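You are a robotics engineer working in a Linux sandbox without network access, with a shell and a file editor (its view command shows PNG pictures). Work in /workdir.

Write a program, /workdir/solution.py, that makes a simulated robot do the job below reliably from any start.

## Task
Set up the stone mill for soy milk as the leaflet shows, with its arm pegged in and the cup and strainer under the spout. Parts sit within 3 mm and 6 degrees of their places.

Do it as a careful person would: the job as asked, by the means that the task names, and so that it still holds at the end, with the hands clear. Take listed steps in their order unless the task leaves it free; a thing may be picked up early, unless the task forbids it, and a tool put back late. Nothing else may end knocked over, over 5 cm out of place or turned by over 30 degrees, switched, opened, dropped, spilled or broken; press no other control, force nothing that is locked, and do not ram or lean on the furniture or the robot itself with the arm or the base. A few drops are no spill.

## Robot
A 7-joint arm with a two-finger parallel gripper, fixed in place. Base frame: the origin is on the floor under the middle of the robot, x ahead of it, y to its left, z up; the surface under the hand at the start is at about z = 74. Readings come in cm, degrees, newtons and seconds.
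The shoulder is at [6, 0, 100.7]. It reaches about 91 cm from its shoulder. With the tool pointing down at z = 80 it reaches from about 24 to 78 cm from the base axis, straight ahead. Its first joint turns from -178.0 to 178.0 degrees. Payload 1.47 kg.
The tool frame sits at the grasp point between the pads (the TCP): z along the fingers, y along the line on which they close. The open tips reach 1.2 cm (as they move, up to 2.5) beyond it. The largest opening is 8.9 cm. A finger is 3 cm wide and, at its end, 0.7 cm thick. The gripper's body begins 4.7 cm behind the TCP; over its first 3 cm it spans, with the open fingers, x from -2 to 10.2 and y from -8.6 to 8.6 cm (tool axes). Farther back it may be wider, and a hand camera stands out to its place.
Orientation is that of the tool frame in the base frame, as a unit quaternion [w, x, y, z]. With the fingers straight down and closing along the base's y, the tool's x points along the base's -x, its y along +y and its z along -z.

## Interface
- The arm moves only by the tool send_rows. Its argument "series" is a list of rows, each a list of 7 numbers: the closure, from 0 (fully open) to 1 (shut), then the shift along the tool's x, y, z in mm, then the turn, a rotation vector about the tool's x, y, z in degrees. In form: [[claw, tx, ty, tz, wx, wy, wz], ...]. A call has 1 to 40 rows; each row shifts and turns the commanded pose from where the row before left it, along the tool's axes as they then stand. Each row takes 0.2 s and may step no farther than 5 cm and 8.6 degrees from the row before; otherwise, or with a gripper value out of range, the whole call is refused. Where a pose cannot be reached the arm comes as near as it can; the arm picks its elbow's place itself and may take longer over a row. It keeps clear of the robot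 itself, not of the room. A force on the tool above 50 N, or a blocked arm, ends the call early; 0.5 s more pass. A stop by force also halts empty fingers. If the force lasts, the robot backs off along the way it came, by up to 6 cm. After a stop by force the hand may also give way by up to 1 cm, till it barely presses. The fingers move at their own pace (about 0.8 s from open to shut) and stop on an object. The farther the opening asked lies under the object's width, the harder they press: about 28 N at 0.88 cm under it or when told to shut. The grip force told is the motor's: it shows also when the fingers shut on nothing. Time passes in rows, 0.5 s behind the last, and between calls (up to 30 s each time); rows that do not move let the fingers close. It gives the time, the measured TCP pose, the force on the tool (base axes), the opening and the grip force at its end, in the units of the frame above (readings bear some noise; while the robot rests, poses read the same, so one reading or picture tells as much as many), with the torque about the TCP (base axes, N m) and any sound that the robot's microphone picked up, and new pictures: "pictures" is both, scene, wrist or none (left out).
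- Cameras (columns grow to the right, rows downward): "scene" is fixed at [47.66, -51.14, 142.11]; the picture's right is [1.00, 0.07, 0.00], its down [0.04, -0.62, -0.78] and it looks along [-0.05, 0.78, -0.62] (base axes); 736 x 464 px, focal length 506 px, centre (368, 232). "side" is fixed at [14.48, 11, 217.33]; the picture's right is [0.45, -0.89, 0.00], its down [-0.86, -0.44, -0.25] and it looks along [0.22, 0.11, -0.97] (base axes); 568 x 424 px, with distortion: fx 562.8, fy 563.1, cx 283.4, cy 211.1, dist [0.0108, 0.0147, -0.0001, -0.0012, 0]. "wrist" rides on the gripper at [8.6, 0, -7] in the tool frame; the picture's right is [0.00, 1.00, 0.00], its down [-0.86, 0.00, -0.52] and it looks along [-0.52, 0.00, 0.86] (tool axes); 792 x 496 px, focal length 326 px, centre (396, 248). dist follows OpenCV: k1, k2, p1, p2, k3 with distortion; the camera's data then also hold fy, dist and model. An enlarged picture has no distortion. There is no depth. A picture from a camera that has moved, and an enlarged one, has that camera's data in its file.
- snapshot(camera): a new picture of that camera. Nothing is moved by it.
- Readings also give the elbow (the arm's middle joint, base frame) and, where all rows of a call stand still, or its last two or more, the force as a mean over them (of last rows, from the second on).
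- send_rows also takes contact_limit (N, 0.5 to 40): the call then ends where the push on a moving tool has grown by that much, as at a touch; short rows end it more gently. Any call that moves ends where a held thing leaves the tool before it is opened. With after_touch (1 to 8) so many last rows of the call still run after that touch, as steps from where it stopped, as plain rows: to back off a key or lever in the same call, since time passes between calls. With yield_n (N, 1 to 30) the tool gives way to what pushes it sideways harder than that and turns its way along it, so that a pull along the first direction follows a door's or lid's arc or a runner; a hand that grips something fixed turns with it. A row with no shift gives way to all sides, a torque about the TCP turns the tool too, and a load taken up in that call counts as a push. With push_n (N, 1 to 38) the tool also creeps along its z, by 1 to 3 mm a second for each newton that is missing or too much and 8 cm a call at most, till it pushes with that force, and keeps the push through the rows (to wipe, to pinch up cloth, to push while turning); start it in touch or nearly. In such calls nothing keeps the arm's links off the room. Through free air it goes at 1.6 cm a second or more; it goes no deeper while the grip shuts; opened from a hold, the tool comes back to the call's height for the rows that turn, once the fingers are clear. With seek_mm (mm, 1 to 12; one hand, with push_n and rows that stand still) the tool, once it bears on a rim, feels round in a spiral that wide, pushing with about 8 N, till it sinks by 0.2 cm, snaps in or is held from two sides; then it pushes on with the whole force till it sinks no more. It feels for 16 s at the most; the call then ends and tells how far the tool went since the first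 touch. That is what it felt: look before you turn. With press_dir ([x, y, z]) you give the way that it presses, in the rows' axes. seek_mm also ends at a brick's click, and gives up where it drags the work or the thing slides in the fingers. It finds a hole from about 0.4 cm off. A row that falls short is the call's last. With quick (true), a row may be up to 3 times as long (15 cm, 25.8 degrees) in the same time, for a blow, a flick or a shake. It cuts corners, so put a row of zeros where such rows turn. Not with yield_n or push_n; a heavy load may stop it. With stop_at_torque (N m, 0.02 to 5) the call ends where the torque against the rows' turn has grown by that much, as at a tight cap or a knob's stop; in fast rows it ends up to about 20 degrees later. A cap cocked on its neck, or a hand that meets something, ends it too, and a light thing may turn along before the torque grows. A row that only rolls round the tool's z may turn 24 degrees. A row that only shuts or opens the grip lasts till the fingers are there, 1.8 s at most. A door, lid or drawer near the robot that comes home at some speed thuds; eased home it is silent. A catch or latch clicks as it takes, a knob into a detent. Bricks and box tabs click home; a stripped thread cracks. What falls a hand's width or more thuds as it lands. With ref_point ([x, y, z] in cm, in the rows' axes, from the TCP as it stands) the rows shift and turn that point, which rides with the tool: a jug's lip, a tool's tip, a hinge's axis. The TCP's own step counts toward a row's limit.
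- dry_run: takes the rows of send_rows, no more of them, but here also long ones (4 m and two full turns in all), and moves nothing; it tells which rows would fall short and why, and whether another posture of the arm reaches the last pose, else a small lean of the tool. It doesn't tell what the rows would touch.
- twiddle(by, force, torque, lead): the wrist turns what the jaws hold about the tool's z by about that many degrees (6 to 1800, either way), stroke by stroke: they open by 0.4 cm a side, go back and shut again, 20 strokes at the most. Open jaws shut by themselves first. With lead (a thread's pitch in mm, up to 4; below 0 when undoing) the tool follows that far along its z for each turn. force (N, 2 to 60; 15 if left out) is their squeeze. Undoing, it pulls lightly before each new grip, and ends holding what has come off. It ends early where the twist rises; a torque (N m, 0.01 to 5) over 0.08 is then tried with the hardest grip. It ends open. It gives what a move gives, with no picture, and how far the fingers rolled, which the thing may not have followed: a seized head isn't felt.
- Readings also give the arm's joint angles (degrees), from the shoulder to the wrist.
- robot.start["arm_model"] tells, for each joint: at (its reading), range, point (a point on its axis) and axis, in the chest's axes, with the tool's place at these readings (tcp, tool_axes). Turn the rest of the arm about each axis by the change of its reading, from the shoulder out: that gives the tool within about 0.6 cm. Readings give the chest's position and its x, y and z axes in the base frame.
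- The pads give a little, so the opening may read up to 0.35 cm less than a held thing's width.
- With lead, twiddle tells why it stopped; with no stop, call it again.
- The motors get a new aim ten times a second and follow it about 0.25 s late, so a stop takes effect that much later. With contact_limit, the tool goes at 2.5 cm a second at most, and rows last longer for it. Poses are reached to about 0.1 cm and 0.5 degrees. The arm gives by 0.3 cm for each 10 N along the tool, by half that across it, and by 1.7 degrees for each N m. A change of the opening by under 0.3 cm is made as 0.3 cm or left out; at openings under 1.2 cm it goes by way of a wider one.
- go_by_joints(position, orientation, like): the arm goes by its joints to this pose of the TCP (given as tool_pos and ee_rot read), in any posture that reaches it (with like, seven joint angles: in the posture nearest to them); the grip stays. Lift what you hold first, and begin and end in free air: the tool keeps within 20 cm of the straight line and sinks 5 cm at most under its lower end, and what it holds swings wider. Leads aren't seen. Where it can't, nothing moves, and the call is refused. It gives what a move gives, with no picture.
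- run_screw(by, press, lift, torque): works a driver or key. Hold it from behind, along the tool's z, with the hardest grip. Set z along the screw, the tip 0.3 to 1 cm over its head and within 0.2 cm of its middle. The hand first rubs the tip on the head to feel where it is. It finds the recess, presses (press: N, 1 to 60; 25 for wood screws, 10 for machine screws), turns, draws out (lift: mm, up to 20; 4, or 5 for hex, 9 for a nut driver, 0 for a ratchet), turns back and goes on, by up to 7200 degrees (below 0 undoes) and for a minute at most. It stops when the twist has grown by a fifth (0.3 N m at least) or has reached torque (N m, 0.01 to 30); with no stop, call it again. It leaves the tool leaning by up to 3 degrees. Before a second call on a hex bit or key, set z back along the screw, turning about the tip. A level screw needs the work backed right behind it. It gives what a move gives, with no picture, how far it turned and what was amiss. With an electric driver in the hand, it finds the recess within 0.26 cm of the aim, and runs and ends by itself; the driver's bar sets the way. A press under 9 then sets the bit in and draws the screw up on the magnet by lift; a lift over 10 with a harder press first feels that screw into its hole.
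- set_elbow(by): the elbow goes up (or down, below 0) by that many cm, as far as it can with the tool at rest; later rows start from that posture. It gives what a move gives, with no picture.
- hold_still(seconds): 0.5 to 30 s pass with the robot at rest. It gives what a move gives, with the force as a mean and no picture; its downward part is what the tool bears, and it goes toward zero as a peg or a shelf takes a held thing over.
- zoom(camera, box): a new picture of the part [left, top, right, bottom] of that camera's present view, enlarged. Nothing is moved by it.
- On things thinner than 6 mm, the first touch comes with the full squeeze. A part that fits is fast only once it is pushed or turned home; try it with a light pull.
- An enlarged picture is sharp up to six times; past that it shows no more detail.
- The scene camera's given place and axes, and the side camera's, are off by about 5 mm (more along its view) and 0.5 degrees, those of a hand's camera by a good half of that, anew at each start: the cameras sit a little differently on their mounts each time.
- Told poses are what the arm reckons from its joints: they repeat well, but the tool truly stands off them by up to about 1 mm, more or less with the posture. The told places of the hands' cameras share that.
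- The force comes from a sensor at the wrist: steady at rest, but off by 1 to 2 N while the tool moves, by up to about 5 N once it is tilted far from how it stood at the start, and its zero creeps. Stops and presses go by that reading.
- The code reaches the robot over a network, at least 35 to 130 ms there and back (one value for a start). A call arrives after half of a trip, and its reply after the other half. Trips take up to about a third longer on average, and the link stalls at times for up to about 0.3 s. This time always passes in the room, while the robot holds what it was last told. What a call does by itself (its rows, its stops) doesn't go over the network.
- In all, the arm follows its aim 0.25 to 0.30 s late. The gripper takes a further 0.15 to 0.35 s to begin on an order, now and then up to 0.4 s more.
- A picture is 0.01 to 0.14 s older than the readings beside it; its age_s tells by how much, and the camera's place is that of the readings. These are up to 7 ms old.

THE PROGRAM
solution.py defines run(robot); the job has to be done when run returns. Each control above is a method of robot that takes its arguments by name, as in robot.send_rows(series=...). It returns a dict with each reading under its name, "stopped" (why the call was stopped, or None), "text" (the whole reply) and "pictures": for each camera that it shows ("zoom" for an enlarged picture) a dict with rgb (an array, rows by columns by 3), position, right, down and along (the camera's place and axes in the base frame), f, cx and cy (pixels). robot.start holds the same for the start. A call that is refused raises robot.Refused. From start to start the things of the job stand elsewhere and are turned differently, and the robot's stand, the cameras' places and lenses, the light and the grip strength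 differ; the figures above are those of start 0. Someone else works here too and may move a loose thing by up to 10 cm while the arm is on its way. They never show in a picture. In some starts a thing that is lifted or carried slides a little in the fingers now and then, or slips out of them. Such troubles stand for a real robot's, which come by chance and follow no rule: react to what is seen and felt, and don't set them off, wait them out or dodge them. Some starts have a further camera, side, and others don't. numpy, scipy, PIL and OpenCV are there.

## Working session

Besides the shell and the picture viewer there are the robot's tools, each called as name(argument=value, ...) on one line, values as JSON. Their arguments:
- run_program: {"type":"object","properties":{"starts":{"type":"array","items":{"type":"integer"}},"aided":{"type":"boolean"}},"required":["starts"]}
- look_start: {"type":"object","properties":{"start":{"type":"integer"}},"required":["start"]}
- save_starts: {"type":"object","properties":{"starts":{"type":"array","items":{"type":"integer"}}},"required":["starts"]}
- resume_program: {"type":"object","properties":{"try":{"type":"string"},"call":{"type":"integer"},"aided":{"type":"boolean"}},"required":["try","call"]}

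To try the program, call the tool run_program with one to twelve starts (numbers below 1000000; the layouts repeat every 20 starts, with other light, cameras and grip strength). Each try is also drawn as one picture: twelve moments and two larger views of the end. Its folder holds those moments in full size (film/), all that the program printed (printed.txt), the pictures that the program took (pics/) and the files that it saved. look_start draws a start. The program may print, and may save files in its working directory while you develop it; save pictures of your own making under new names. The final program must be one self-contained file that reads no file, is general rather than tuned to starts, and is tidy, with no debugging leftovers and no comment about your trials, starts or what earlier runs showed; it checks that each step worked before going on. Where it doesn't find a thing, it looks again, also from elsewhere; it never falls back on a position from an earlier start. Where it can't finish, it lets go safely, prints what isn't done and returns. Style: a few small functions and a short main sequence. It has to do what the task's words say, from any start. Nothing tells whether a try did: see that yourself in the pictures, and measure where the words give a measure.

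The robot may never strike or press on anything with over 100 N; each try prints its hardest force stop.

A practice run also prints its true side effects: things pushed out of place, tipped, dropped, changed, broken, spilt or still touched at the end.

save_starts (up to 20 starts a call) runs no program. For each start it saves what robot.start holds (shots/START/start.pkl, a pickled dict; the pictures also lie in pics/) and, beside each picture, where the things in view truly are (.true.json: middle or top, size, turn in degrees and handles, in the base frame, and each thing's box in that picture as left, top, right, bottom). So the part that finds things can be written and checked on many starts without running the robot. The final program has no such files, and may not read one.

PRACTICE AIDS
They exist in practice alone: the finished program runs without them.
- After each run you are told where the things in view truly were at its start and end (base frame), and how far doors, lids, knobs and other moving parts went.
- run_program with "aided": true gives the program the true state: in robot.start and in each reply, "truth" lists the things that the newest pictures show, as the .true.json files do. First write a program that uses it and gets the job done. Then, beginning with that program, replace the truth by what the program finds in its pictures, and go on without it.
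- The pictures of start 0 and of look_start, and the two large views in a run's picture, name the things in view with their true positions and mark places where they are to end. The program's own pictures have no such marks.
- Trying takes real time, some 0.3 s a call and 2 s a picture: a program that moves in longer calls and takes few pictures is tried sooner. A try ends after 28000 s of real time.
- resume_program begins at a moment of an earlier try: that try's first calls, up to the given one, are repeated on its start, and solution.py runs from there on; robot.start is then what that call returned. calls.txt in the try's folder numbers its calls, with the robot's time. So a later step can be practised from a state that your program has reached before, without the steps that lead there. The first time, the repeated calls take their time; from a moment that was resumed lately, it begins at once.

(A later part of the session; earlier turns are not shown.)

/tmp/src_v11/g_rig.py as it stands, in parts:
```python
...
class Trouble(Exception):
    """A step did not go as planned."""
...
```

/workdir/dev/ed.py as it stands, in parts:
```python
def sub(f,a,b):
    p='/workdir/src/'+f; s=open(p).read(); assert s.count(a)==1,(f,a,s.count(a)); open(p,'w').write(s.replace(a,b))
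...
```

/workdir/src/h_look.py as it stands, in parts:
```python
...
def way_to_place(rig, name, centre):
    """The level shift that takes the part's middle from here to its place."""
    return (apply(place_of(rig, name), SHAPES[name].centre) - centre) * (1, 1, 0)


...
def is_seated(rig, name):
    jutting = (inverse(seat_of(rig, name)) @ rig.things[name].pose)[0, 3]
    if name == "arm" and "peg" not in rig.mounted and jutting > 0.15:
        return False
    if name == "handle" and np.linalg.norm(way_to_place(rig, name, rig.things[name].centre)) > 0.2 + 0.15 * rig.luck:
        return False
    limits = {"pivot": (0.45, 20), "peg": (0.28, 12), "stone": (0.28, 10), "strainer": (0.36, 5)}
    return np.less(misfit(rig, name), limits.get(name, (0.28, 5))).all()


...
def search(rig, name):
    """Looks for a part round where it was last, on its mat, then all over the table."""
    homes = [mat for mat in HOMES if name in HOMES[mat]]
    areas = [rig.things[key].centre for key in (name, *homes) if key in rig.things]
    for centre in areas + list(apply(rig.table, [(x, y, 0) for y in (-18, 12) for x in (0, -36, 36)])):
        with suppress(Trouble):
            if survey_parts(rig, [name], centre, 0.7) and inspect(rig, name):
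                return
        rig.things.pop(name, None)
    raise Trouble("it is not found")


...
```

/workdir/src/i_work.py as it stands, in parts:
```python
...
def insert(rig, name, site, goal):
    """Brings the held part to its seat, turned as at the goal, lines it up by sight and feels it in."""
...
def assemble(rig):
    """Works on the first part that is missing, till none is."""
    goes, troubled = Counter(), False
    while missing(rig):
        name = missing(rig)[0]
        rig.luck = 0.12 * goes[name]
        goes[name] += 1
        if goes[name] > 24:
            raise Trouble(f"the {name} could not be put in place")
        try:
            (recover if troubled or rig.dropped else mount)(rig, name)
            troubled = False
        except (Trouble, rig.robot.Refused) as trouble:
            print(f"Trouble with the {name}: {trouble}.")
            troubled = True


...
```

```bash
cd /workdir && grep -n -A3 "^class Trouble" src/*.py && python3 - <<'E'
import sys; sys.path.insert(0,'dev')
from ed import *
sub('h_look.py','''    if name == "handle" and np.linalg.norm(way_to_place(rig, name, rig.things[name].centre)) > 0.2 + 0.15 * rig.luck:
        return False
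''','''    stray = np.linalg.norm(way_to_place(rig, name, rig.things[name].centre))
    if name == "handle" and stray > 0.2 + 0.15 * (rig.luck + (name in rig.mounted)):
        return False
''')
sub('h_look.py','''    raise Trouble("it is not found")''','''    raise Lost("it is not found")''')
sub('i_work.py','''            troubled = True
''','''            goes[name] += 5 * isinstance(trouble, Lost)
            troubled = True
''')
E
for s in 4014 4015 4017 4019; do tail -1 runs/035_start$s/log.txt | cut -c1-100; done; cat dev/build.py; cat src/g_rig.py
```

```text
src/g_rig.py:5:class Trouble(Exception):
src/g_rig.py-6-    """A step did not go as planned."""
src/g_rig.py-7-
src/g_rig.py-8-
 3994 c1301 end 2691.4 cpu 771 MB 278
 3798 c1302 end 2582.6 cpu 631 MB 290
 4130 c1301 end 2842.1 cpu 1160 MB 288
 3851 c1301 end 2692.0 cpu 922 MB 290
import sys,glob
src=''.join(open(f).read() for f in sorted(glob.glob('/workdir/src/*.py')))
if len(sys.argv)>1:
    for f in sys.argv[1:]: src+='\n\n'+open(f'/workdir/dev/{f}.py').read()
compile(src,'solution.py','exec')
open('/workdir/solution.py','w').write(src); print(src.count('\n'),'lines')
import os,builtins,dis,types
os.makedirs('/tmp/b',exist_ok=True); os.chdir('/tmp/b'); G={}; code=compile(src,'solution.py','exec'); exec(code,G)
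def walk(c):
    for i in dis.get_instructions(c):
        if i.opname=='LOAD_GLOBAL' and i.argval not in G and not hasattr(builtins,i.argval): print('UNDEFINED',i.argval,c.co_name)
    for k in c.co_consts:
        if isinstance(k,types.CodeType): walk(k)
walk(code)


# ---------------------------------------------------------------- the robot and what it knows

class Trouble(Exception):
    """A step did not go as planned."""


def row_count(step, pace):
    """How many rows a step takes at so many cm, or 4 degrees, to a row."""
    return max(np.linalg.norm(step[:3]) / pace, np.linalg.norm(step[3:]) / 0.07)


class Rig:
    """The robot, with the poses of its tool given in the frame that its wrist camera tells."""

    def __init__(self, robot):
        self.robot, self.reading, self.arm = robot, robot.start, Arm(robot.start)
        self.claw, self.bias, self.mounting, self.white = 0.0, np.eye(4), np.eye(4), (0, 0)
        self.table, self.things, self.mounted, self.luck = np.eye(4), {}, set(), 0.0
        self.held = self.held_name = self.grasp = self.taken_from = self.dropped = None
        self.random = np.random.default_rng(0)

    def told(self):
        w, x, y, z = self.reading["ee_rot"]
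        return pose(self.reading["tool_pos"], Rotation.from_quat([x, y, z, w]).as_matrix())

    def tool(self):
        return self.told() @ self.bias

    def down(self):
        """Straight down, in the tool's axes."""
        return (-self.tool()[2, :3]).tolist()

    def posture(self):
        return np.radians(self.reading["joint angles"])

    def others(self, *names):
        return [body for name, body in self.things.items() if name not in names]

    def noise(self, count):
        """Added to costs, so that a step that has failed is tried another way."""
        return self.luck * self.random.random(count)

    def note(self, reading):
        """Takes in a reply; says whether its call ran to the end, and raises if the fingers have lost their load."""
        self.reading = self.robot.hold_still(seconds=0.5) if self.held and reading["stopped"] else reading
        if self.held and self.reading["grip_width"] < 0.3:
            self.dropped = self.held_name
            self.unload()
            raise Trouble("it has slipped out")
        return not reading["stopped"]

    def unload(self):
        """Takes the held part to be where the fingers leave it or, if it was dropped, to lie right below that."""
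        T = self.tool() @ self.held.pose
        if self.dropped == self.held_name:
            T = shift(z=Relief(self.table, self.others()).rise(apply(T, self.held.shape.creases[:, :3]), 0.45)) @ T
        self.things[self.held_name], self.held = Body(self.held.shape, T), None

    def is_at(self, target, slack):
        """Whether the tool, and all within 10 cm of it, is within about so many cm of the target."""
        return np.linalg.norm(as_step(inverse(self.tool()) @ target) * (1, 1, 1, 10, 10, 10)) < slack

    def send(self, steps, **options):
        """Runs steps (cm, radians, in the tool's axes); says whether they all ran."""
        rows = [[self.claw, *map(float, 10 * step[:3]), *map(float, np.degrees(step[3:]))] for step in steps]
        return all(self.note(self.robot.send_rows(series=rows[k:k + 40], **options)) for k in range(0, len(rows), 40))

    def follow(self, poses, **options):
        return self.send([as_step(inverse(a) @ b) for a, b in zip(poses, poses[1:])], **options)

    def glide(self, target, pace=1.5, **options):
        """Goes straight to the target, at most pace cm to a row."""
        whole = as_step(inverse(self.tool()) @ target)
        count = int(row_count(whole, pace)) + 1
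        return self.follow([small_move(whole * k / count) for k in range(count + 1)], **options)

    def grip(self, width):
        self.claw = float(np.clip(1 - width / OPENING, 0, 1))
        self.send([np.zeros(6)])

    def creep(self, posture):
        """Takes the tool by slow rows along the way that the joints would, so that a load is never flung."""
        tools = self.arm.chain(np.linspace(self.posture(), posture, 11))[2]
        rows = 10 * max(row_count(as_step(inverse(a) @ b), 1) for a, b in zip(tools, tools[1:]))
        return self.follow(self.arm.chain(np.linspace(self.posture(), posture, int(rows) + 2))[2])

    def swing(self, posture):
        """Goes to a posture: by the joints, unless there is a load or that is refused."""
        with suppress(self.robot.Refused):
            if not self.held:
                tool = self.arm.chain(posture[None])[2][0]
                x, y, z, w = Rotation.from_matrix(tool[:3, :3]).as_quat().tolist()
                return self.note(self.robot.go_by_joints(position=tool[:3, 3].tolist(), orientation=[w, x, y, z],
                                                         like=np.degrees(posture).tolist()))
        return self.creep(posture)

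    def picture(self, centre, radius):
        """A wrist picture of what lies within the radius of the centre."""
        self.note(self.robot.hold_still(seconds=0.5))
        lens, size = self.robot.start["pictures"]["wrist"], np.array([792, 496])
        p = apply(inverse(self.tool() @ MOUNT @ self.mounting), centre)
        depth = max(p[2], 1)
        half = size / 2 * np.clip(lens["f"] * radius * np.linalg.norm(p) / depth ** 2 / 248, 0.2, 1)
        middle = np.clip((lens["cx"], lens["cy"]) + lens["f"] * p[:2] / depth, half, size - half)
        box = np.clip([middle - half, middle + half], 0, size).ravel().tolist()
        picture = self.robot.zoom(camera="wrist", box=box)["pictures"]["zoom"]
        view = View(picture, self.mounting, self.reading["grip_width"], self.white)
        view.hand += [Body(self.held.shape, view.tool @ self.held.pose)] if self.held else []
        self.bias = inverse(self.told()) @ view.tool
        return view


def clearance_rise(rig, relief, tools, margins=(1.5, 2.5)):
    """How far each tool pose must rise for the hand and its load to travel."""
    rise = relief.hand_rise(tools, rig.reading["grip_width"], np.inf, margins)
    if rig.held:
        rise = np.maximum(rise, relief.rise(apply(tools @ rig.held.pose, rig.held.shape.creases[::3, :3]), margins[0]))
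    return rise


def relief_of(rig):
    """The room as far as it is known; till then, whatever stands on the table is taken to be tall."""
    return Relief(rig.table, rig.others(), TABLE if "leaflet" in rig.things else TALLEST)


def route_to(rig, relief, goal):
    """The lowest series of postures by which the arm gets to the goal posture clear of everything."""
    ends = np.array([rig.posture(), goal])
    tools = rig.arm.chain(ends)[2]
    outward = (tools[:, :3, 3] - rig.arm.shoulder) * (1, 1, 0)
    drifts, levels = (0, (outward - 45 * unit(outward)) / 60), (0, 3, 6, 10, 15, 20, 27, 35)
    for margin, drift, level in product((7.5, 6), drifts, levels):
        raised, lifts = tools.copy(), np.maximum(tools[:, 2, 3].min() + level - tools[:, 2, 3], 0)
        raised[:, :3, 3] += lifts[:, None] * (Z - drift)
        corners = [ends[0], *rig.arm.solve(raised, ends, 6)[0][lifts > 0], goal]
        legs = [(a, b, abs(b - a).max()) for a, b in zip(corners, corners[1:])]
        path = np.vstack([np.linspace(a, b, int(span / 0.015) + 2) for a, b, span in legs])
        hand = clearance_rise(rig, relief, rig.arm.chain(path)[2], (1.05, 1.8))
        if max(hand.max(), relief.rise(rig.arm.links(path), margin).max()) < 0:
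            return [posture for a, b, span in legs for posture in np.linspace(a, b, int(span / 0.9) + 2)[1:]]
    raise Trouble("no free way")


def lift_clear(rig, relief):
    rise = max(clearance_rise(rig, relief, rig.tool()[None])[0], relief.rise(rig.arm.links(rig.posture()[None]), 6)[0])
    if rise > 0:
        rig.glide(shift(z=min(rise + 0.5, 2)) @ rig.tool(), 0.5)
    if rise > 1.5:
        rig.glide(shift(z=min(rise - 1.5, 25)) @ rig.tool(), contact_limit=15)


def travel(rig, target):
    """Takes the tool up out of wherever it is, across, and down to the target."""
    relief = relief_of(rig)
    posture, cost = rig.arm.reach(target[None], rig.posture())
    if not np.isfinite(cost[0]):
        raise Trouble("out of reach")
    lift_clear(rig, relief)
    above = shift(z=np.clip(clearance_rise(rig, relief, target[None])[0] + 0.5, 0, 25)) @ target
    for posture in route_to(rig, relief, rig.arm.solve(above[None], posture, 6)[0][0]):
        if not rig.swing(posture):
            raise Trouble("the arm was stopped on its way")
    if above[2, 3] > target[2, 3] + 0.1:
        rig.glide(target, contact_limit=8)
    if not rig.is_at(target, 1.2):
        raise Trouble("the tool did not get there")
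```

```bash
cd /workdir && for d in runs/02[5-9]_* runs/03*; do if grep -q "is set up" $d/printed.txt 2>/dev/null; then tail -1 $d/calls.txt | cut -c1-60; fi; done | sort -n | tail -8; python3 - <<'E'
import sys; sys.path.insert(0,'dev')
from ed import *
sub('g_rig.py','''    """A step did not go as planned."""
''','''    """A step did not go as planned."""


class Lost(Trouble):
    """A part is nowhere on the table."""
''')
E
python3 dev/build.py && awk 'length>120' solution.py; sed -n 1,60p src/a_geometry.py
```

```text
641 1121.5 s zoom
646 1182.2 s zoom
659 1248.0 s zoom
660 1194.3 s zoom
705 1415.4 s zoom
755 1344.9 s zoom
795 1487.8 s zoom
853 1599.6 s zoom
1954 lines
"""Sets up the stone mill as its leaflet shows.

Each thing has a model that is fitted to the wrist camera's pictures. Part by part, the robot plans a grasp that serves
both where the part lies and at its seat, measures it in the fingers, feels it in, and looks whether it sits.
Lengths are in cm, poses are 4 x 4 matrices. The main sequence is at the end.
"""
from collections import Counter, namedtuple
from contextlib import suppress
from functools import lru_cache
from itertools import product

import cv2
import numpy as np
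from scipy.ndimage import gaussian_filter1d
from scipy.spatial.transform import Rotation

X, Y, Z = np.eye(3)
GRAZE = 0.07


# ---------------------------------------------------------------- geometry

def unit(v):
    v = np.asarray(v, float)
    return v / (np.linalg.norm(v, axis=-1, keepdims=True) + 1e-12)


def pose(position=(0, 0, 0), rotation=np.eye(3)):
    T = np.eye(4)
    T[:3, :3], T[:3, 3] = rotation, position
    return T


def shift(x=0.0, y=0.0, z=0.0):
    return pose((x, y, z))


def turn(axis, degrees):
    return pose(rotation=Rotation.from_rotvec(unit(axis) * np.radians(degrees)).as_matrix())


def inverse(T):
    return pose(-T[:3, :3].T @ T[:3, 3], T[:3, :3].T)


def rigid(T):
    """The pose cleared of rounding errors, which would grow from one product to the next."""
    left, _, right = np.linalg.svd(T[:3, :3])
    return pose(T[:3, 3], left @ right)


def apply(T, points):
    """Moves points by a pose, or by each of many."""
    offset = T[:3, 3] if T.ndim == 2 else T[:, None, :3, 3]
    return np.asarray(points, float) @ T[..., :3, :3].swapaxes(-1, -2) + offset


def small_move(step):
    return pose(step[:3], Rotation.from_rotvec(step[3:]).as_matrix())
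```

```bash
cd /workdir && grep -n "clock" dev/trace.py dev/mock.py | head -5; sed -n 1,12p src/i_work.py | head -5; python3 - <<'E'
import sys; sys.path.insert(0,'dev')
from ed import *
sub('i_work.py','''        if goes[name] > 24:''','''        if goes[name] > 24 or rig.reading["clock"] > 2700:''')
sub('i_work.py','''"""Works on the first part that is missing, till none is."""''','''"""Works on the first part that is missing, till none is; gives up after too many goes or 45 minutes."""''')
E
python3 dev/build.py && awk 'length>120' solution.py; time timeout 400 python3 dev/mock.py 4 2>&1 | tail -12
```

```text
dev/trace.py:21:            if out.get('stopped') or 'seek_mm' in kw or any(w in out.get('text','') for w in('sound','heard','click','thud')): L('!',k,*[a for a in kw if a not in('series','like','position','orientation','press_dir')],'|',*[l[:75]+' |' for l in out['text'].split('\n') if not any(l.startswith(x) for x in('clock','tool_pos','ee_rot','joint','elbow','chest','wrist_t','grip_'))])
dev/trace.py:102:    import resource; L('end',_R[0].reading['clock'],'cpu',round(_t.process_time()),'MB',resource.getrusage(0).ru_maxrss//1000)


# ---------------------------------------------------------------- handling parts

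def nosing(inside, lift=0.0, pitch=0.0):
1954 lines
Traceback (most recent call last):
  File "/workdir/dev/mock.py", line 88, in <module>
    try: assemble(rig)
         ~~~~~~~~^^^^^
  File "/tmp/_src.py", line 1906, in assemble
    if goes[name] > 24 or rig.reading["clock"] > 2700:
                          ~~~~~~~~~~~^^^^^^^^^
KeyError: 'clock'
real	0m0.626s
user	0m0.485s
sys	0m0.072s
```

```bash
cd /workdir && grep -n "grip_width" dev/mock.py | cut -c1-220
```

```text
18:        return {'tool_pos':T[:3,3].tolist(),'ee_rot':[w,x,y,z],'joint angles':np.degrees(s.q).tolist(),'grip_width':s.w,'stopped':stopped,'wrist_force':[0,0,0],'grip_force':28,'text':''}
```

```bash
cd /workdir && sed -i "18s/return {'tool_pos'/return {'clock':0,'tool_pos'/" dev/mock.py && time timeout 400 python3 dev/mock.py 5 2>&1 | tail -12; python3 dev/build.py; cp -r src /tmp/src_v12; cp solution.py dev/solution_v12_clean.txt
```

```text
5 | 78s 300 calls | peg ['30.00', '6.20', '6.75', '4.62', '6.46'] ['PARKED peg'] | spout ['4.77'] ['SHORT [57 -7', 'SHORT [57 -7', 'SHORT [57 -7', 'SHORT [57 -7']
1954 lines
real	1m22.982s
user	1m18.416s
sys	0m0.480s
```

run_program(starts=[5001,5003,5006,5007,5008,5009,5012,5013,5014,5015,5017,5019])

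```text
start 5001: the program ran to its end; ended at 924 s after 521 calls; force stops 0; side effects: none; picture: runs/036_start5001/film.png
truly, at the start (base frame, cm): stone mill basin middle [43.9, -13.3, 79.9], turned -153.0 degrees; brass pivot middle [49.4, 28.4, 75.4], turned 37.0 degrees; top millstone middle [47.3, 13.4, 77.3], turned 156.0 degrees; mill arm middle [38.7, 27.5, 75.7], turned 50.0 degrees; locking peg middle [30.8, 8.0, 76.2], turned 31.0 degrees; mill handle middle [29.2, 16.6, 78.6], turned 48.0 degrees; bean hopper middle [52.4, -33.7, 76.3], turned 140.0 degrees; soy milk cup middle [47.1, -48.5, 77.6], turned 7.0 degrees; pulp strainer middle [33.3, -52.0, 76.7], turned 162.0 degrees; bamboo spout middle [34.4, -35.3, 76.2], turned -143.0 degrees; green draining board middle [38.3, -42.2, 74.5], turned -90.0 degrees
truly, at the end (base frame, cm): stone mill basin middle [44.0, -13.3, 79.9], turned -153.0 degrees; brass pivot middle [47.8, -11.3, 85.6], turned -18.0 degrees; top millstone middle [47.8, -11.4, 88.3], turned 117.0 degrees; mill arm middle [44.8, -5.5, 87.7], turned 118.0 degrees; locking peg middle [46.2, -8.0, 89.5], turned -2.0 degrees; mill handle middle [43.2, -2.3, 90.6], turned 29.0 degrees; bean hopper middle [47.8, -11.3, 91.7], turned 28.0 degrees; soy milk cup middle [35.6, -17.6, 78.2], turned 19.0 degrees; pulp strainer middle [35.6, -17.6, 80.3], turned 85.0 degrees; bamboo spout middle [39.4, -15.6, 84.3], turned -153.0 degrees; green draining board middle [37.3, 18.7, 75.2], turned -103.0 degrees; stone mill leaflet middle [77.3, -16.9, 87.3], turned -75.0 degrees
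The mill is set up.

start 5003: the program ran to its end; ended at 832 s after 472 calls; force stops 0; side effects: none; picture: runs/036_start5003/film.png
truly, at the start (base frame, cm): stone mill basin middle [40.3, -1.1, 79.9], turned -162.0 degrees; brass pivot middle [32.2, 29.9, 76.4], turned 18.0 degrees; top millstone middle [48.7, 19.3, 77.5], turned -175.0 degrees; mill arm middle [49.3, 28.1, 75.5], turned -5.0 degrees; locking peg middle [48.9, 33.1, 76.2], turned 91.0 degrees; mill handle middle [34.2, 36.6, 78.6], turned 57.0 degrees; bean hopper middle [42.2, -25.9, 77.4], turned 110.0 degrees; soy milk cup middle [49.8, -42.1, 77.2], turned 81.0 degrees; pulp strainer middle [29.5, -40.8, 76.7], turned 137.0 degrees; bamboo spout middle [30.2, -22.9, 76.2], turned 59.0 degrees; green draining board middle [38.8, -34.3, 74.5], turned -89.0 degrees
truly, at the end (base frame, cm): stone mill basin middle [40.3, -1.1, 79.9], turned -162.0 degrees; brass pivot middle [44.4, 0.2, 85.6], turned -22.0 degrees; top millstone middle [44.4, 0.2, 88.3], turned 108.0 degrees; mill arm middle [42.4, 6.5, 87.7], turned 107.0 degrees; locking peg middle [43.3, 3.8, 89.5], turned 169.0 degrees; mill handle middle [41.4, 9.8, 90.6], turned 28.0 degrees; bean hopper middle [44.5, 0.2, 91.7], turned 143.0 degrees; soy milk cup middle [31.3, -4.0, 78.2], turned -114.0 degrees; pulp strainer middle [31.3, -3.9, 80.3], turned -10.0 degrees; bamboo spout middle [35.5, -2.6, 84.3], turned -162.0 degrees; green draining board middle [38.7, 25.4, 75.2], turned -92.0 degrees; stone mill leaflet middle [75.4, -1.4, 87.3], turned -76.0 degrees
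The mill is set up.

start 5006: the program ran to its end; ended at 913 s after 507 calls; force stops 0; side effects: none; picture: runs/036_start5006/film.png
truly, at the start (base frame, cm): stone mill basin middle [42.8, 38.9, 79.9], turned -148.0 degrees; brass pivot middle [10.4, 56.4, 76.4], turned 20.0 degrees; top millstone middle [19.8, 57.4, 77.5], turned -132.0 degrees; mill arm middle [8.6, 64.5, 75.7], turned -155.0 degrees; locking peg middle [23.5, 51.2, 76.2], turned -158.0 degrees; mill handle middle [-2.7, 64.5, 75.1], turned -139.0 degrees; bean hopper middle [54.8, 23.7, 77.4], turned 109.0 degrees; soy milk cup middle [61.8, 11.3, 77.6], turned -112.0 degrees; pulp strainer middle [52.4, 4.4, 76.7], turned -20.0 degrees; bamboo spout middle [44.4, 13.0, 76.2], turned 77.0 degrees; green draining board middle [54.4, 15.0, 74.5], turned -41.0 degrees
truly, at the end (base frame, cm): stone mill basin middle [42.8, 38.9, 79.9], turned -148.0 degrees; brass pivot middle [46.5, 41.2, 85.6], turned -29.0 degrees; top millstone middle [46.5, 41.2, 88.3], turned 122.0 degrees; mill arm middle [42.9, 46.8, 87.7], turned 123.0 degrees; locking peg middle [44.5, 44.5, 89.5], turned -141.0 degrees; mill handle middle [41.0, 49.6, 90.6], turned 94.0 degrees; bean hopper middle [46.4, 41.1, 91.7], turned 126.0 degrees; soy milk cup middle [34.8, 33.8, 78.2], turned 98.0 degrees; pulp strainer middle [34.9, 33.8, 80.3], turned -117.0 degrees; bamboo spout middle [38.6, 36.2, 84.3], turned -147.0 degrees; green draining board middle [13.7, 58.1, 75.2], turned -42.0 degrees
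Trouble with the strainer: it has moved.
The mill is set up.

start 5007: the program ran to its end; ended at 827 s after 456 calls; force stops 0; side effects: none; picture: runs/036_start5007/film.png
truly, at the start (base frame, cm): stone mill basin middle [43.3, 43.1, 79.9], turned 35.0 degrees; brass pivot middle [12.2, 67.3, 76.4], turned 34.0 degrees; top millstone middle [34.8, 61.7, 77.3], turned -169.0 degrees; mill arm middle [16.0, 60.0, 75.7], turned 44.0 degrees; locking peg middle [27.9, 67.3, 76.2], turned 47.0 degrees; mill handle middle [10.2, 71.0, 77.6], turned 66.0 degrees; bean hopper middle [57.6, 32.4, 77.4], turned -173.0 degrees; soy milk cup middle [74.8, 19.2, 77.2], turned 138.0 degrees; pulp strainer middle [63.7, 10.1, 76.7], turned 94.0 degrees; bamboo spout middle [55.2, 15.3, 76.2], turned 154.0 degrees; green draining board middle [60.9, 22.8, 74.5], turned -38.0 degrees
truly, at the end (base frame, cm): stone mill basin middle [43.3, 43.1, 79.9], turned 35.0 degrees; brass pivot middle [39.7, 40.6, 85.6], turned -4.0 degrees; top millstone middle [39.7, 40.6, 88.3], turned -55.0 degrees; mill arm middle [43.4, 35.1, 87.7], turned -56.0 degrees; locking peg middle [41.8, 37.5, 89.5], turned -111.0 degrees; mill handle middle [45.4, 32.2, 90.6], turned 9.0 degrees; bean hopper middle [39.6, 40.5, 91.7], turned -153.0 degrees; soy milk cup middle [51.1, 48.5, 78.2], turned 166.0 degrees; pulp strainer middle [51.0, 48.4, 80.3], turned 159.0 degrees; bamboo spout middle [47.4, 46.0, 84.3], turned 35.0 degrees; green draining board middle [60.9, 22.8, 74.5], turned -38.0 degrees
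The mill is set up.

start 5008: the program ran to its end; ended at 861 s after 462 calls; force stops 0; side effects: none; picture: runs/036_start5008/film.png
truly, at the start (base frame, cm): stone mill basin middle [44.9, -3.1, 79.9], turned -175.0 degrees; brass pivot middle [51.0, 28.7, 76.4], turned 88.0 degrees; top millstone middle [46.3, 20.8, 77.5], turned -91.0 degrees; mill arm middle [40.4, 30.5, 75.7], turned 8.0 degrees; locking peg middle [39.5, 18.0, 74.6], turned 98.0 degrees; mill handle middle [40.0, 41.5, 78.6], turned -127.0 degrees; bean hopper middle [53.5, -19.0, 77.4], turned -68.0 degrees; soy milk cup middle [53.7, -40.4, 77.3], turned 107.0 degrees; pulp strainer middle [37.9, -36.5, 76.7], turned 172.0 degrees; bamboo spout middle [36.1, -19.7, 76.2], turned -45.0 degrees; green draining board middle [44.8, -28.0, 74.5], turned -88.0 degrees
truly, at the end (base frame, cm): stone mill basin middle [44.9, -3.1, 79.9], turned -175.0 degrees; brass pivot middle [49.2, -2.7, 85.6], turned 47.0 degrees; top millstone middle [49.1, -2.8, 88.3], turned 95.0 degrees; mill arm middle [48.5, 3.8, 87.7], turned 96.0 degrees; locking peg middle [48.8, 1.0, 89.5], turned -159.0 degrees; mill handle middle [48.2, 7.3, 90.6], turned -167.0 degrees; bean hopper middle [49.1, -2.7, 91.7], turned -92.0 degrees; soy milk cup middle [35.5, -4.0, 78.2], turned -146.0 degrees; pulp strainer middle [35.5, -4.1, 80.3], turned 117.0 degrees; bamboo spout middle [39.9, -3.5, 84.3], turned -174.0 degrees; green draining board middle [44.8, -28.0, 74.5], turned -88.0 degrees
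The mill is set up.

start 5009: the program ran to its end; ended at 902 s after 489 calls; force stops 0; side effects: none; picture: runs/036_start5009/film.png
truly, at the start (base frame, cm): stone mill basin middle [53.0, 37.9, 79.9], turned 27.0 degrees; brass pivot middle [8.3, 53.6, 75.4], turned 28.0 degrees; top millstone middle [29.2, 42.9, 77.5], turned -70.0 degrees; mill arm middle [15.8, 47.4, 75.7], turned -6.0 degrees; locking peg middle [18.7, 63.2, 75.6], turned -33.0 degrees; mill handle middle [22.8, 61.1, 78.6], turned -33.0 degrees; bean hopper middle [62.7, 21.4, 77.4], turned 57.0 degrees; soy milk cup middle [73.2, 13.4, 77.6], turned 116.0 degrees; pulp strainer middle [62.1, 5.5, 76.7], turned 28.0 degrees; bamboo spout middle [71.3, 0.0, 75.9], turned -134.0 degrees
truly, at the end (base frame, cm): stone mill basin middle [53.0, 37.9, 79.9], turned 27.0 degrees; brass pivot middle [49.2, 35.9, 85.6], turned -23.0 degrees; top millstone middle [49.2, 35.9, 88.3], turned -63.0 degrees; mill arm middle [52.2, 30.0, 87.7], turned -63.0 degrees; locking peg middle [50.9, 32.5, 89.5], turned -169.0 degrees; mill handle middle [53.8, 26.9, 90.6], turned -83.0 degrees; bean hopper middle [49.2, 36.0, 91.7], turned 70.0 degrees; soy milk cup middle [61.4, 42.2, 78.2], turned 127.0 degrees; pulp strainer middle [61.4, 42.2, 80.3], turned 40.0 degrees; bamboo spout middle [57.5, 40.3, 84.3], turned 28.0 degrees; green draining board middle [23.2, 52.6, 75.2], turned -47.0 degrees; stone mill leaflet middle [66.0, 65.1, 87.3], turned -40.0 degrees
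The mill is set up.

start 5012: the program ran to its end; ended at 1072 s after 585 calls; force stops 0; side effects: none; picture: runs/036_start5012/film.png
truly, at the start (base frame, cm): stone mill basin middle [34.7, 35.9, 79.9], turned -79.0 degrees; brass pivot middle [7.3, 50.2, 76.4], turned -72.0 degrees; top millstone middle [17.9, 55.8, 77.5], turned -132.0 degrees; mill arm middle [-6.3, 63.5, 74.7], turned 77.0 degrees; locking peg middle [5.9, 54.9, 75.6], turned 164.0 degrees; mill handle middle [19.9, 42.1, 75.1], turned 56.0 degrees; bean hopper middle [52.6, 19.9, 77.4], turned -46.0 degrees; soy milk cup middle [65.9, 18.9, 77.2], turned 18.0 degrees; pulp strainer middle [60.1, 6.8, 76.7], turned -14.0 degrees; bamboo spout middle [50.9, 7.5, 76.2], turned -133.0 degrees; green draining board middle [55.9, 12.3, 74.5], turned -36.0 degrees
truly, at the end (base frame, cm): stone mill basin middle [34.7, 35.9, 79.9], turned -79.0 degrees; brass pivot middle [33.9, 40.1, 85.6], turned -111.0 degrees; top millstone middle [33.9, 40.0, 88.3], turned -167.0 degrees; mill arm middle [27.4, 38.6, 87.7], turned -169.0 degrees; locking peg middle [30.3, 39.1, 89.5], turned 85.0 degrees; mill handle middle [23.9, 38.0, 90.6], turned 135.0 degrees; bean hopper middle [33.8, 40.0, 91.7], turned -19.0 degrees; soy milk cup middle [36.6, 26.5, 78.2], turned 94.0 degrees; pulp strainer middle [36.6, 26.7, 80.3], turned 27.0 degrees; bamboo spout middle [35.7, 30.9, 84.3], turned -78.0 degrees; green draining board middle [55.9, 12.3, 74.5], turned -36.0 degrees
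Trouble with the arm: it has slipped out.
Trouble with the handle: it has slipped out.
The mill is set up.

start 5013: the program ran to its end; ended at 900 s after 491 calls; force stops 0; side effects: none; picture: runs/036_start5013/film.png
truly, at the start (base frame, cm): stone mill basin middle [44.5, 44.5, 79.9], turned 25.0 degrees; brass pivot middle [9.8, 54.6, 76.4], turned 34.0 degrees; top millstone middle [24.9, 56.1, 77.5], turned -142.0 degrees; mill arm middle [12.1, 66.3, 75.7], turned -71.0 degrees; locking peg middle [20.5, 69.9, 75.6], turned 82.0 degrees; mill handle middle [15.8, 58.1, 78.6], turned 41.0 degrees; bean hopper middle [66.3, 23.3, 77.4], turned 180.0 degrees; soy milk cup middle [76.6, 16.4, 77.2], turned -82.0 degrees; pulp strainer middle [58.9, 6.5, 76.7], turned 70.0 degrees; bamboo spout middle [57.3, 26.8, 76.2], turned -139.0 degrees; green draining board middle [19.1, 57.9, 75.2], turned -52.0 degrees
truly, at the end (base frame, cm): stone mill basin middle [44.5, 44.5, 79.9], turned 25.0 degrees; brass pivot middle [40.6, 42.6, 85.6], turned -4.0 degrees; top millstone middle [40.6, 42.6, 88.3], turned -65.0 degrees; mill arm middle [43.4, 36.6, 87.7], turned -65.0 degrees; locking peg middle [42.2, 39.3, 89.5], turned -153.0 degrees; mill handle middle [44.8, 33.5, 90.6], turned -9.0 degrees; bean hopper middle [40.6, 42.6, 91.7], turned -156.0 degrees; soy milk cup middle [53.0, 48.5, 78.2], turned -160.0 degrees; pulp strainer middle [53.0, 48.5, 80.3], turned 35.0 degrees; bamboo spout middle [49.1, 46.6, 84.3], turned 25.0 degrees; green draining board middle [62.1, 15.8, 74.5], turned -48.0 degrees; stone mill leaflet middle [72.5, 58.0, 87.3], turned -44.0 degrees
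The mill is set up.

start 5014: the program ran to its end; ended at 1055 s after 555 calls; force stops 0; side effects: none; picture: runs/036_start5014/film.png
truly, at the start (base frame, cm): stone mill basin middle [49.5, 3.4, 79.9], turned 20.0 degrees; brass pivot middle [32.2, 40.4, 76.4], turned 126.0 degrees; top millstone middle [48.9, 26.4, 77.5], turned 13.0 degrees; mill arm middle [31.8, 33.9, 75.7], turned 33.0 degrees; locking peg middle [37.8, 46.1, 75.6], turned -131.0 degrees; mill handle middle [27.1, 26.5, 75.1], turned 84.0 degrees; bean hopper middle [45.2, -18.3, 77.4], turned -173.0 degrees; soy milk cup middle [45.9, -28.3, 77.6], turned -111.0 degrees; pulp strainer middle [32.1, -35.4, 76.7], turned -116.0 degrees; bamboo spout middle [34.5, -17.8, 76.2], turned 28.0 degrees; green draining board middle [39.9, -26.0, 74.5], turned -84.0 degrees
truly, at the end (base frame, cm): stone mill basin middle [49.5, 3.4, 79.9], turned 20.0 degrees; brass pivot middle [45.4, 1.9, 85.6], turned 78.0 degrees; top millstone middle [45.4, 2.0, 88.3], turned -70.0 degrees; mill arm middle [47.7, -4.3, 87.7], turned -71.0 degrees; locking peg middle [46.7, -1.5, 89.5], turned -175.0 degrees; mill handle middle [48.9, -7.5, 90.6], turned 21.0 degrees; bean hopper middle [45.4, 1.9, 91.7], turned -153.0 degrees; soy milk cup middle [58.3, 6.7, 78.2], turned -61.0 degrees; pulp strainer middle [58.4, 6.7, 80.3], turned -67.0 degrees; bamboo spout middle [54.2, 5.2, 84.3], turned 20.0 degrees; green draining board middle [39.9, -26.0, 74.5], turned -84.0 degrees
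Trouble with the peg: as it now sits in the fingers, the hand has no room.
The mill is set up.

start 5015: the program ran to its end; ended at 904 s after 492 calls; force stops 0; side effects: none; picture: runs/036_start5015/film.png
truly, at the start (base frame, cm): stone mill basin middle [51.1, 6.9, 79.9], turned 15.0 degrees; brass pivot middle [33.2, 34.2, 74.6], turned 94.0 degrees; top millstone middle [49.3, 33.0, 77.5], turned 153.0 degrees; mill arm middle [52.4, 48.0, 74.7], turned 125.0 degrees; locking peg middle [35.6, 46.7, 75.6], turned 75.0 degrees; mill handle middle [37.9, 29.4, 78.6], turned -158.0 degrees; bean hopper middle [49.5, -13.5, 77.4], turned -114.0 degrees; soy milk cup middle [48.9, -24.7, 77.6], turned 167.0 degrees; pulp strainer middle [38.7, -31.8, 76.7], turned -114.0 degrees; bamboo spout middle [36.6, -13.6, 76.2], turned 142.0 degrees; green draining board middle [43.6, 37.7, 75.2], turned -68.0 degrees; green draining board middle [44.2, -23.3, 74.5], turned -93.0 degrees
truly, at the end (base frame, cm): stone mill basin middle [51.1, 6.9, 79.9], turned 15.0 degrees; brass pivot middle [46.9, 5.8, 85.6], turned -3.0 degrees; top millstone middle [46.8, 5.8, 88.3], turned -73.0 degrees; mill arm middle [48.7, -0.6, 87.7], turned -75.0 degrees; locking peg middle [47.9, 2.2, 89.5], turned -147.0 degrees; mill handle middle [49.6, -4.0, 90.6], turned 144.0 degrees; bean hopper middle [46.8, 5.8, 91.7], turned -83.0 degrees; soy milk cup middle [60.1, 9.5, 78.2], turned -148.0 degrees; pulp strainer middle [60.1, 9.4, 80.3], turned -69.0 degrees; bamboo spout middle [55.9, 8.3, 84.3], turned 15.0 degrees; green draining board middle [43.6, 37.7, 75.2], turned -68.0 degrees
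The mill is set up.

start 5017: the program ran to its end; ended at 1068 s after 556 calls; force stops 0; side effects: none; picture: runs/036_start5017/film.png
truly, at the start (base frame, cm): stone mill basin middle [52.8, 39.6, 79.9], turned -104.0 degrees; brass pivot middle [19.9, 59.5, 76.4], turned -133.0 degrees; top millstone middle [29.6, 60.9, 77.5], turned -135.0 degrees; mill arm middle [21.2, 66.8, 76.2], turned 45.0 degrees; locking peg middle [14.9, 60.7, 75.6], turned 0.0 degrees; mill handle middle [24.5, 49.6, 78.6], turned 125.0 degrees; bean hopper middle [72.1, 19.8, 77.4], turned -16.0 degrees; soy milk cup middle [82.1, 17.5, 77.2], turned -146.0 degrees; pulp strainer middle [65.5, 7.4, 76.7], turned 32.0 degrees; bamboo spout middle [60.6, 17.4, 76.2], turned -47.0 degrees; green draining board middle [23.6, 61.9, 75.2], turned -45.0 degrees
truly, at the end (base frame, cm): stone mill basin middle [52.8, 39.6, 79.9], turned -104.0 degrees; brass pivot middle [53.8, 43.8, 85.6], turned -161.0 degrees; top millstone middle [53.7, 43.8, 88.3], turned 167.0 degrees; mill arm middle [47.3, 45.4, 87.7], turned 166.0 degrees; locking peg middle [50.1, 44.7, 89.5], turned 62.0 degrees; mill handle middle [43.9, 46.2, 90.6], turned 111.0 degrees; bean hopper middle [53.7, 43.9, 91.7], turned 1.0 degrees; soy milk cup middle [50.6, 30.4, 78.2], turned -66.0 degrees; pulp strainer middle [50.5, 30.5, 80.3], turned -44.0 degrees; bamboo spout middle [51.6, 34.7, 84.3], turned -104.0 degrees; green draining board middle [23.6, 61.9, 75.2], turned -45.0 degrees
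Trouble with the arm: it has slipped out.
Trouble with the arm: it has slipped out.
The mill is set up.

start 5019: the program ran to its end; ended at 889 s after 482 calls; force stops 0; side effects: none; picture: runs/036_start5019/film.png
truly, at the start (base frame, cm): stone mill basin middle [44.8, 39.8, 79.9], turned -165.0 degrees; brass pivot middle [14.7, 66.4, 76.4], turned 95.0 degrees; top millstone middle [21.2, 50.9, 77.5], turned -139.0 degrees; mill arm middle [11.7, 46.2, 75.7], turned 174.0 degrees; locking peg middle [20.5, 63.8, 74.6], turned -141.0 degrees; mill handle middle [27.6, 46.5, 77.6], turned -160.0 degrees; bean hopper middle [59.5, 16.5, 77.4], turned -59.0 degrees; soy milk cup middle [61.1, -1.7, 77.6], turned 89.0 degrees; pulp strainer middle [53.8, 4.0, 76.7], turned 43.0 degrees; bamboo spout middle [50.1, 16.0, 76.2], turned -103.0 degrees; green draining board middle [58.5, 8.8, 74.5], turned -59.0 degrees
truly, at the end (base frame, cm): stone mill basin middle [44.8, 39.8, 79.9], turned -165.0 degrees; brass pivot middle [48.9, 41.0, 85.6], turned 45.0 degrees; top millstone middle [48.9, 40.9, 88.3], turned 105.0 degrees; mill arm middle [47.2, 47.3, 87.7], turned 105.0 degrees; locking peg middle [48.0, 44.5, 89.5], turned -90.0 degrees; mill handle middle [46.3, 50.7, 90.6], turned -177.0 degrees; bean hopper middle [49.0, 40.9, 91.7], turned -29.0 degrees; soy milk cup middle [35.7, 37.5, 78.2], turned -76.0 degrees; pulp strainer middle [35.7, 37.4, 80.3], turned 164.0 degrees; bamboo spout middle [39.9, 38.5, 84.3], turned -165.0 degrees; green draining board middle [58.5, 8.8, 74.5], turned -59.0 degrees
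The mill is set up.
```

```bash
cd /workdir && cat dev/check.py; ls runs/036_start5001; cat > /tmp/r036.txt <<'E'
5001 44.0 -13.3 -153|47.8 -11.3 85.6|47.8 -11.4 88.3 117|44.8 -5.5 87.7 118|46.2 -8.0 89.5|43.2 -2.3 90.6|47.8 -11.3 91.7|35.6 -17.6 78.2|35.6 -17.6 80.3|39.4 -15.6 84.3 -153
5003 40.3 -1.1 -162|44.4 0.2 85.6|44.4 0.2 88.3 108|42.4 6.5 87.7 107|43.3 3.8 89.5|41.4 9.8 90.6|44.5 0.2 91.7|31.3 -4.0 78.2|31.3 -3.9 80.3|35.5 -2.6 84.3 -162
5006 42.8 38.9 -148|46.5 41.2 85.6|46.5 41.2 88.3 122|42.9 46.8 87.7 123|44.5 44.5 89.5|41.0 49.6 90.6|46.4 41.1 91.7|34.8 33.8 78.2|34.9 33.8 80.3|38.6 36.2 84.3 -147
5007 43.3 43.1 35|39.7 40.6 85.6|39.7 40.6 88.3 -55|43.4 35.1 87.7 -56|41.8 37.5 89.5|45.4 32.2 90.6|39.6 40.5 91.7|51.1 48.5 78.2|51.0 48.4 80.3|47.4 46.0 84.3 35
5008 44.9 -3.1 -175|49.2 -2.7 85.6|49.1 -2.8 88.3 95|48.5 3.8 87.7 96|48.8 1.0 89.5|48.2 7.3 90.6|49.1 -2.7 91.7|35.5 -4.0 78.2|35.5 -4.1 80.3|39.9 -3.5 84.3 -174
5009 53.0 37.9 27|49.2 35.9 85.6|49.2 35.9 88.3 -63|52.2 30.0 87.7 -63|50.9 32.5 89.5|53.8 26.9 90.6|49.2 36.0 91.7|61.4 42.2 78.2|61.4 42.2 80.3|57.5 40.3 84.3 28
5012 34.7 35.9 -79|33.9 40.1 85.6|33.9 40.0 88.3 -167|27.4 38.6 87.7 -169|30.3 39.1 89.5|23.9 38.0 90.6|33.8 40.0 91.7|36.6 26.5 78.2|36.6 26.7 80.3|35.7 30.9 84.3 -78
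5013 44.5 44.5 25|40.6 42.6 85.6|40.6 42.6 88.3 -65|43.4 36.6 87.7 -65|42.2 39.3 89.5|44.8 33.5 90.6|40.6 42.6 91.7|53.0 48.5 78.2|53.0 48.5 80.3|49.1 46.6 84.3 25
5014 49.5 3.4 20|45.4 1.9 85.6|45.4 2.0 88.3 -70|47.7 -4.3 87.7 -71|46.7 -1.5 89.5|48.9 -7.5 90.6|45.4 1.9 91.7|58.3 6.7 78.2|58.4 6.7 80.3|54.2 5.2 84.3 20
5015 51.1 6.9 15|46.9 5.8 85.6|46.8 5.8 88.3 -73|48.7 -0.6 87.7 -75|47.9 2.2 89.5|49.6 -4.0 90.6|46.8 5.8 91.7|60.1 9.5 78.2|60.1 9.4 80.3|55.9 8.3 84.3 15
5017 52.8 39.6 -104|53.8 43.8 85.6|53.7 43.8 88.3 167|47.3 45.4 87.7 166|50.1 44.7 89.5|43.9 46.2 90.6|53.7 43.9 91.7|50.6 30.4 78.2|50.5 30.5 80.3|51.6 34.7 84.3 -104
5019 44.8 39.8 -165|48.9 41.0 85.6|48.9 40.9 88.3 105|47.2 47.3 87.7 105|48.0 44.5 89.5|46.3 50.7 90.6|49.0 40.9 91.7|35.7 37.5 78.2|35.7 37.4 80.3|39.9 38.5 84.3 -165
E
python3 dev/check.py /tmp/r036.txt; cmp solution.py runs/036_start5001/solution.py && echo same
```

```text
# measures true end states: rows of "start bx by byaw | x y z per part (stone, arm, spout with yaw)"
import sys,numpy as np
P=[('pivot',0,0,85.65),('stone',0,0,88.35),('arm',0,-6.65,87.7),('peg',0,-3.75,89.55),('handle',0,-10.05,90.6),('hopper',0,0,91.7),('cup',13.8,0,78.2),('strainer',13.8,0,80.3),('spout',9.39,0,84.3)]
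for l in open(sys.argv[1]):
    g=[np.array(s.split(),float) for s in l.split('|')]; s,bx,by,a=g[0]; r=np.radians(a)
    R=np.array([[np.cos(r),-np.sin(r)],[np.sin(r),np.cos(r)]]); o=np.array([bx,by])-R@(4.35,0)
    d={n:10*np.linalg.norm(v[:3]-np.r_[o+R@(x,y),z]) for (n,x,y,z),v in zip(P,g[1:])}
    w=max(abs((v[3]-a+90*(n!='spout')+180)%360-180) for (n,*_),v in zip(P,g[1:]) if len(v)>3)
    print(int(s),' '.join(f'{n} {e:.1f}' for n,e in d.items()),f'| worst {max(d.values()):.1f} mm, {w:.0f} deg')
calls.txt
film
film.png
pics
printed.txt
solution.py
5001 pivot 0.9 stone 1.2 arm 1.2 peg 0.6 handle 1.3 hopper 0.8 cup 0.2 strainer 0.2 spout 1.1 | worst 1.3 mm, 1 deg
5003 pivot 0.8 stone 0.8 arm 0.7 peg 0.6 handle 0.7 hopper 0.8 cup 0.2 strainer 1.2 spout 0.6 | worst 1.2 mm, 1 deg
5006 pivot 0.5 stone 0.5 arm 0.8 peg 1.3 handle 2.1 hopper 1.4 cup 0.9 strainer 1.5 spout 0.8 | worst 2.1 mm, 1 deg
5007 pivot 0.6 stone 0.6 arm 1.6 peg 1.1 handle 2.0 hopper 1.7 cup 0.6 strainer 1.3 spout 0.3 | worst 2.0 mm, 1 deg
5008 pivot 0.6 stone 1.6 arm 1.9 peg 1.2 handle 1.6 hopper 1.4 cup 0.8 strainer 1.8 spout 0.4 | worst 1.9 mm, 1 deg
5009 pivot 0.9 stone 0.9 arm 0.6 peg 1.2 handle 1.3 hopper 1.1 cup 0.2 strainer 0.2 spout 1.1 | worst 1.3 mm, 1 deg
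5012 pivot 0.9 stone 1.8 arm 3.1 peg 3.7 handle 2.7 hopper 1.8 cup 1.6 strainer 1.2 spout 0.7 | worst 3.7 mm, 2 deg
5013 pivot 0.9 stone 0.9 arm 0.5 peg 0.8 handle 0.5 hopper 0.7 cup 0.6 strainer 0.6 spout 0.4 | worst 0.9 mm, 0 deg
5014 pivot 0.5 stone 1.0 arm 0.4 peg 1.2 handle 0.6 hopper 0.2 cup 1.1 strainer 0.7 spout 0.8 | worst 1.2 mm, 1 deg
5015 pivot 0.6 stone 1.1 arm 0.9 peg 0.8 handle 1.2 hopper 1.0 cup 2.0 strainer 1.4 spout 1.2 | worst 2.0 mm, 2 deg
5017 pivot 0.8 stone 1.6 arm 1.0 peg 1.3 handle 2.1 hopper 1.7 cup 0.9 strainer 0.7 spout 0.2 | worst 2.1 mm, 1 deg
5019 pivot 1.4 stone 1.2 arm 0.9 peg 0.8 handle 1.2 hopper 0.3 cup 1.5 strainer 0.5 spout 0.3 | worst 1.5 mm, 0 deg
same
```

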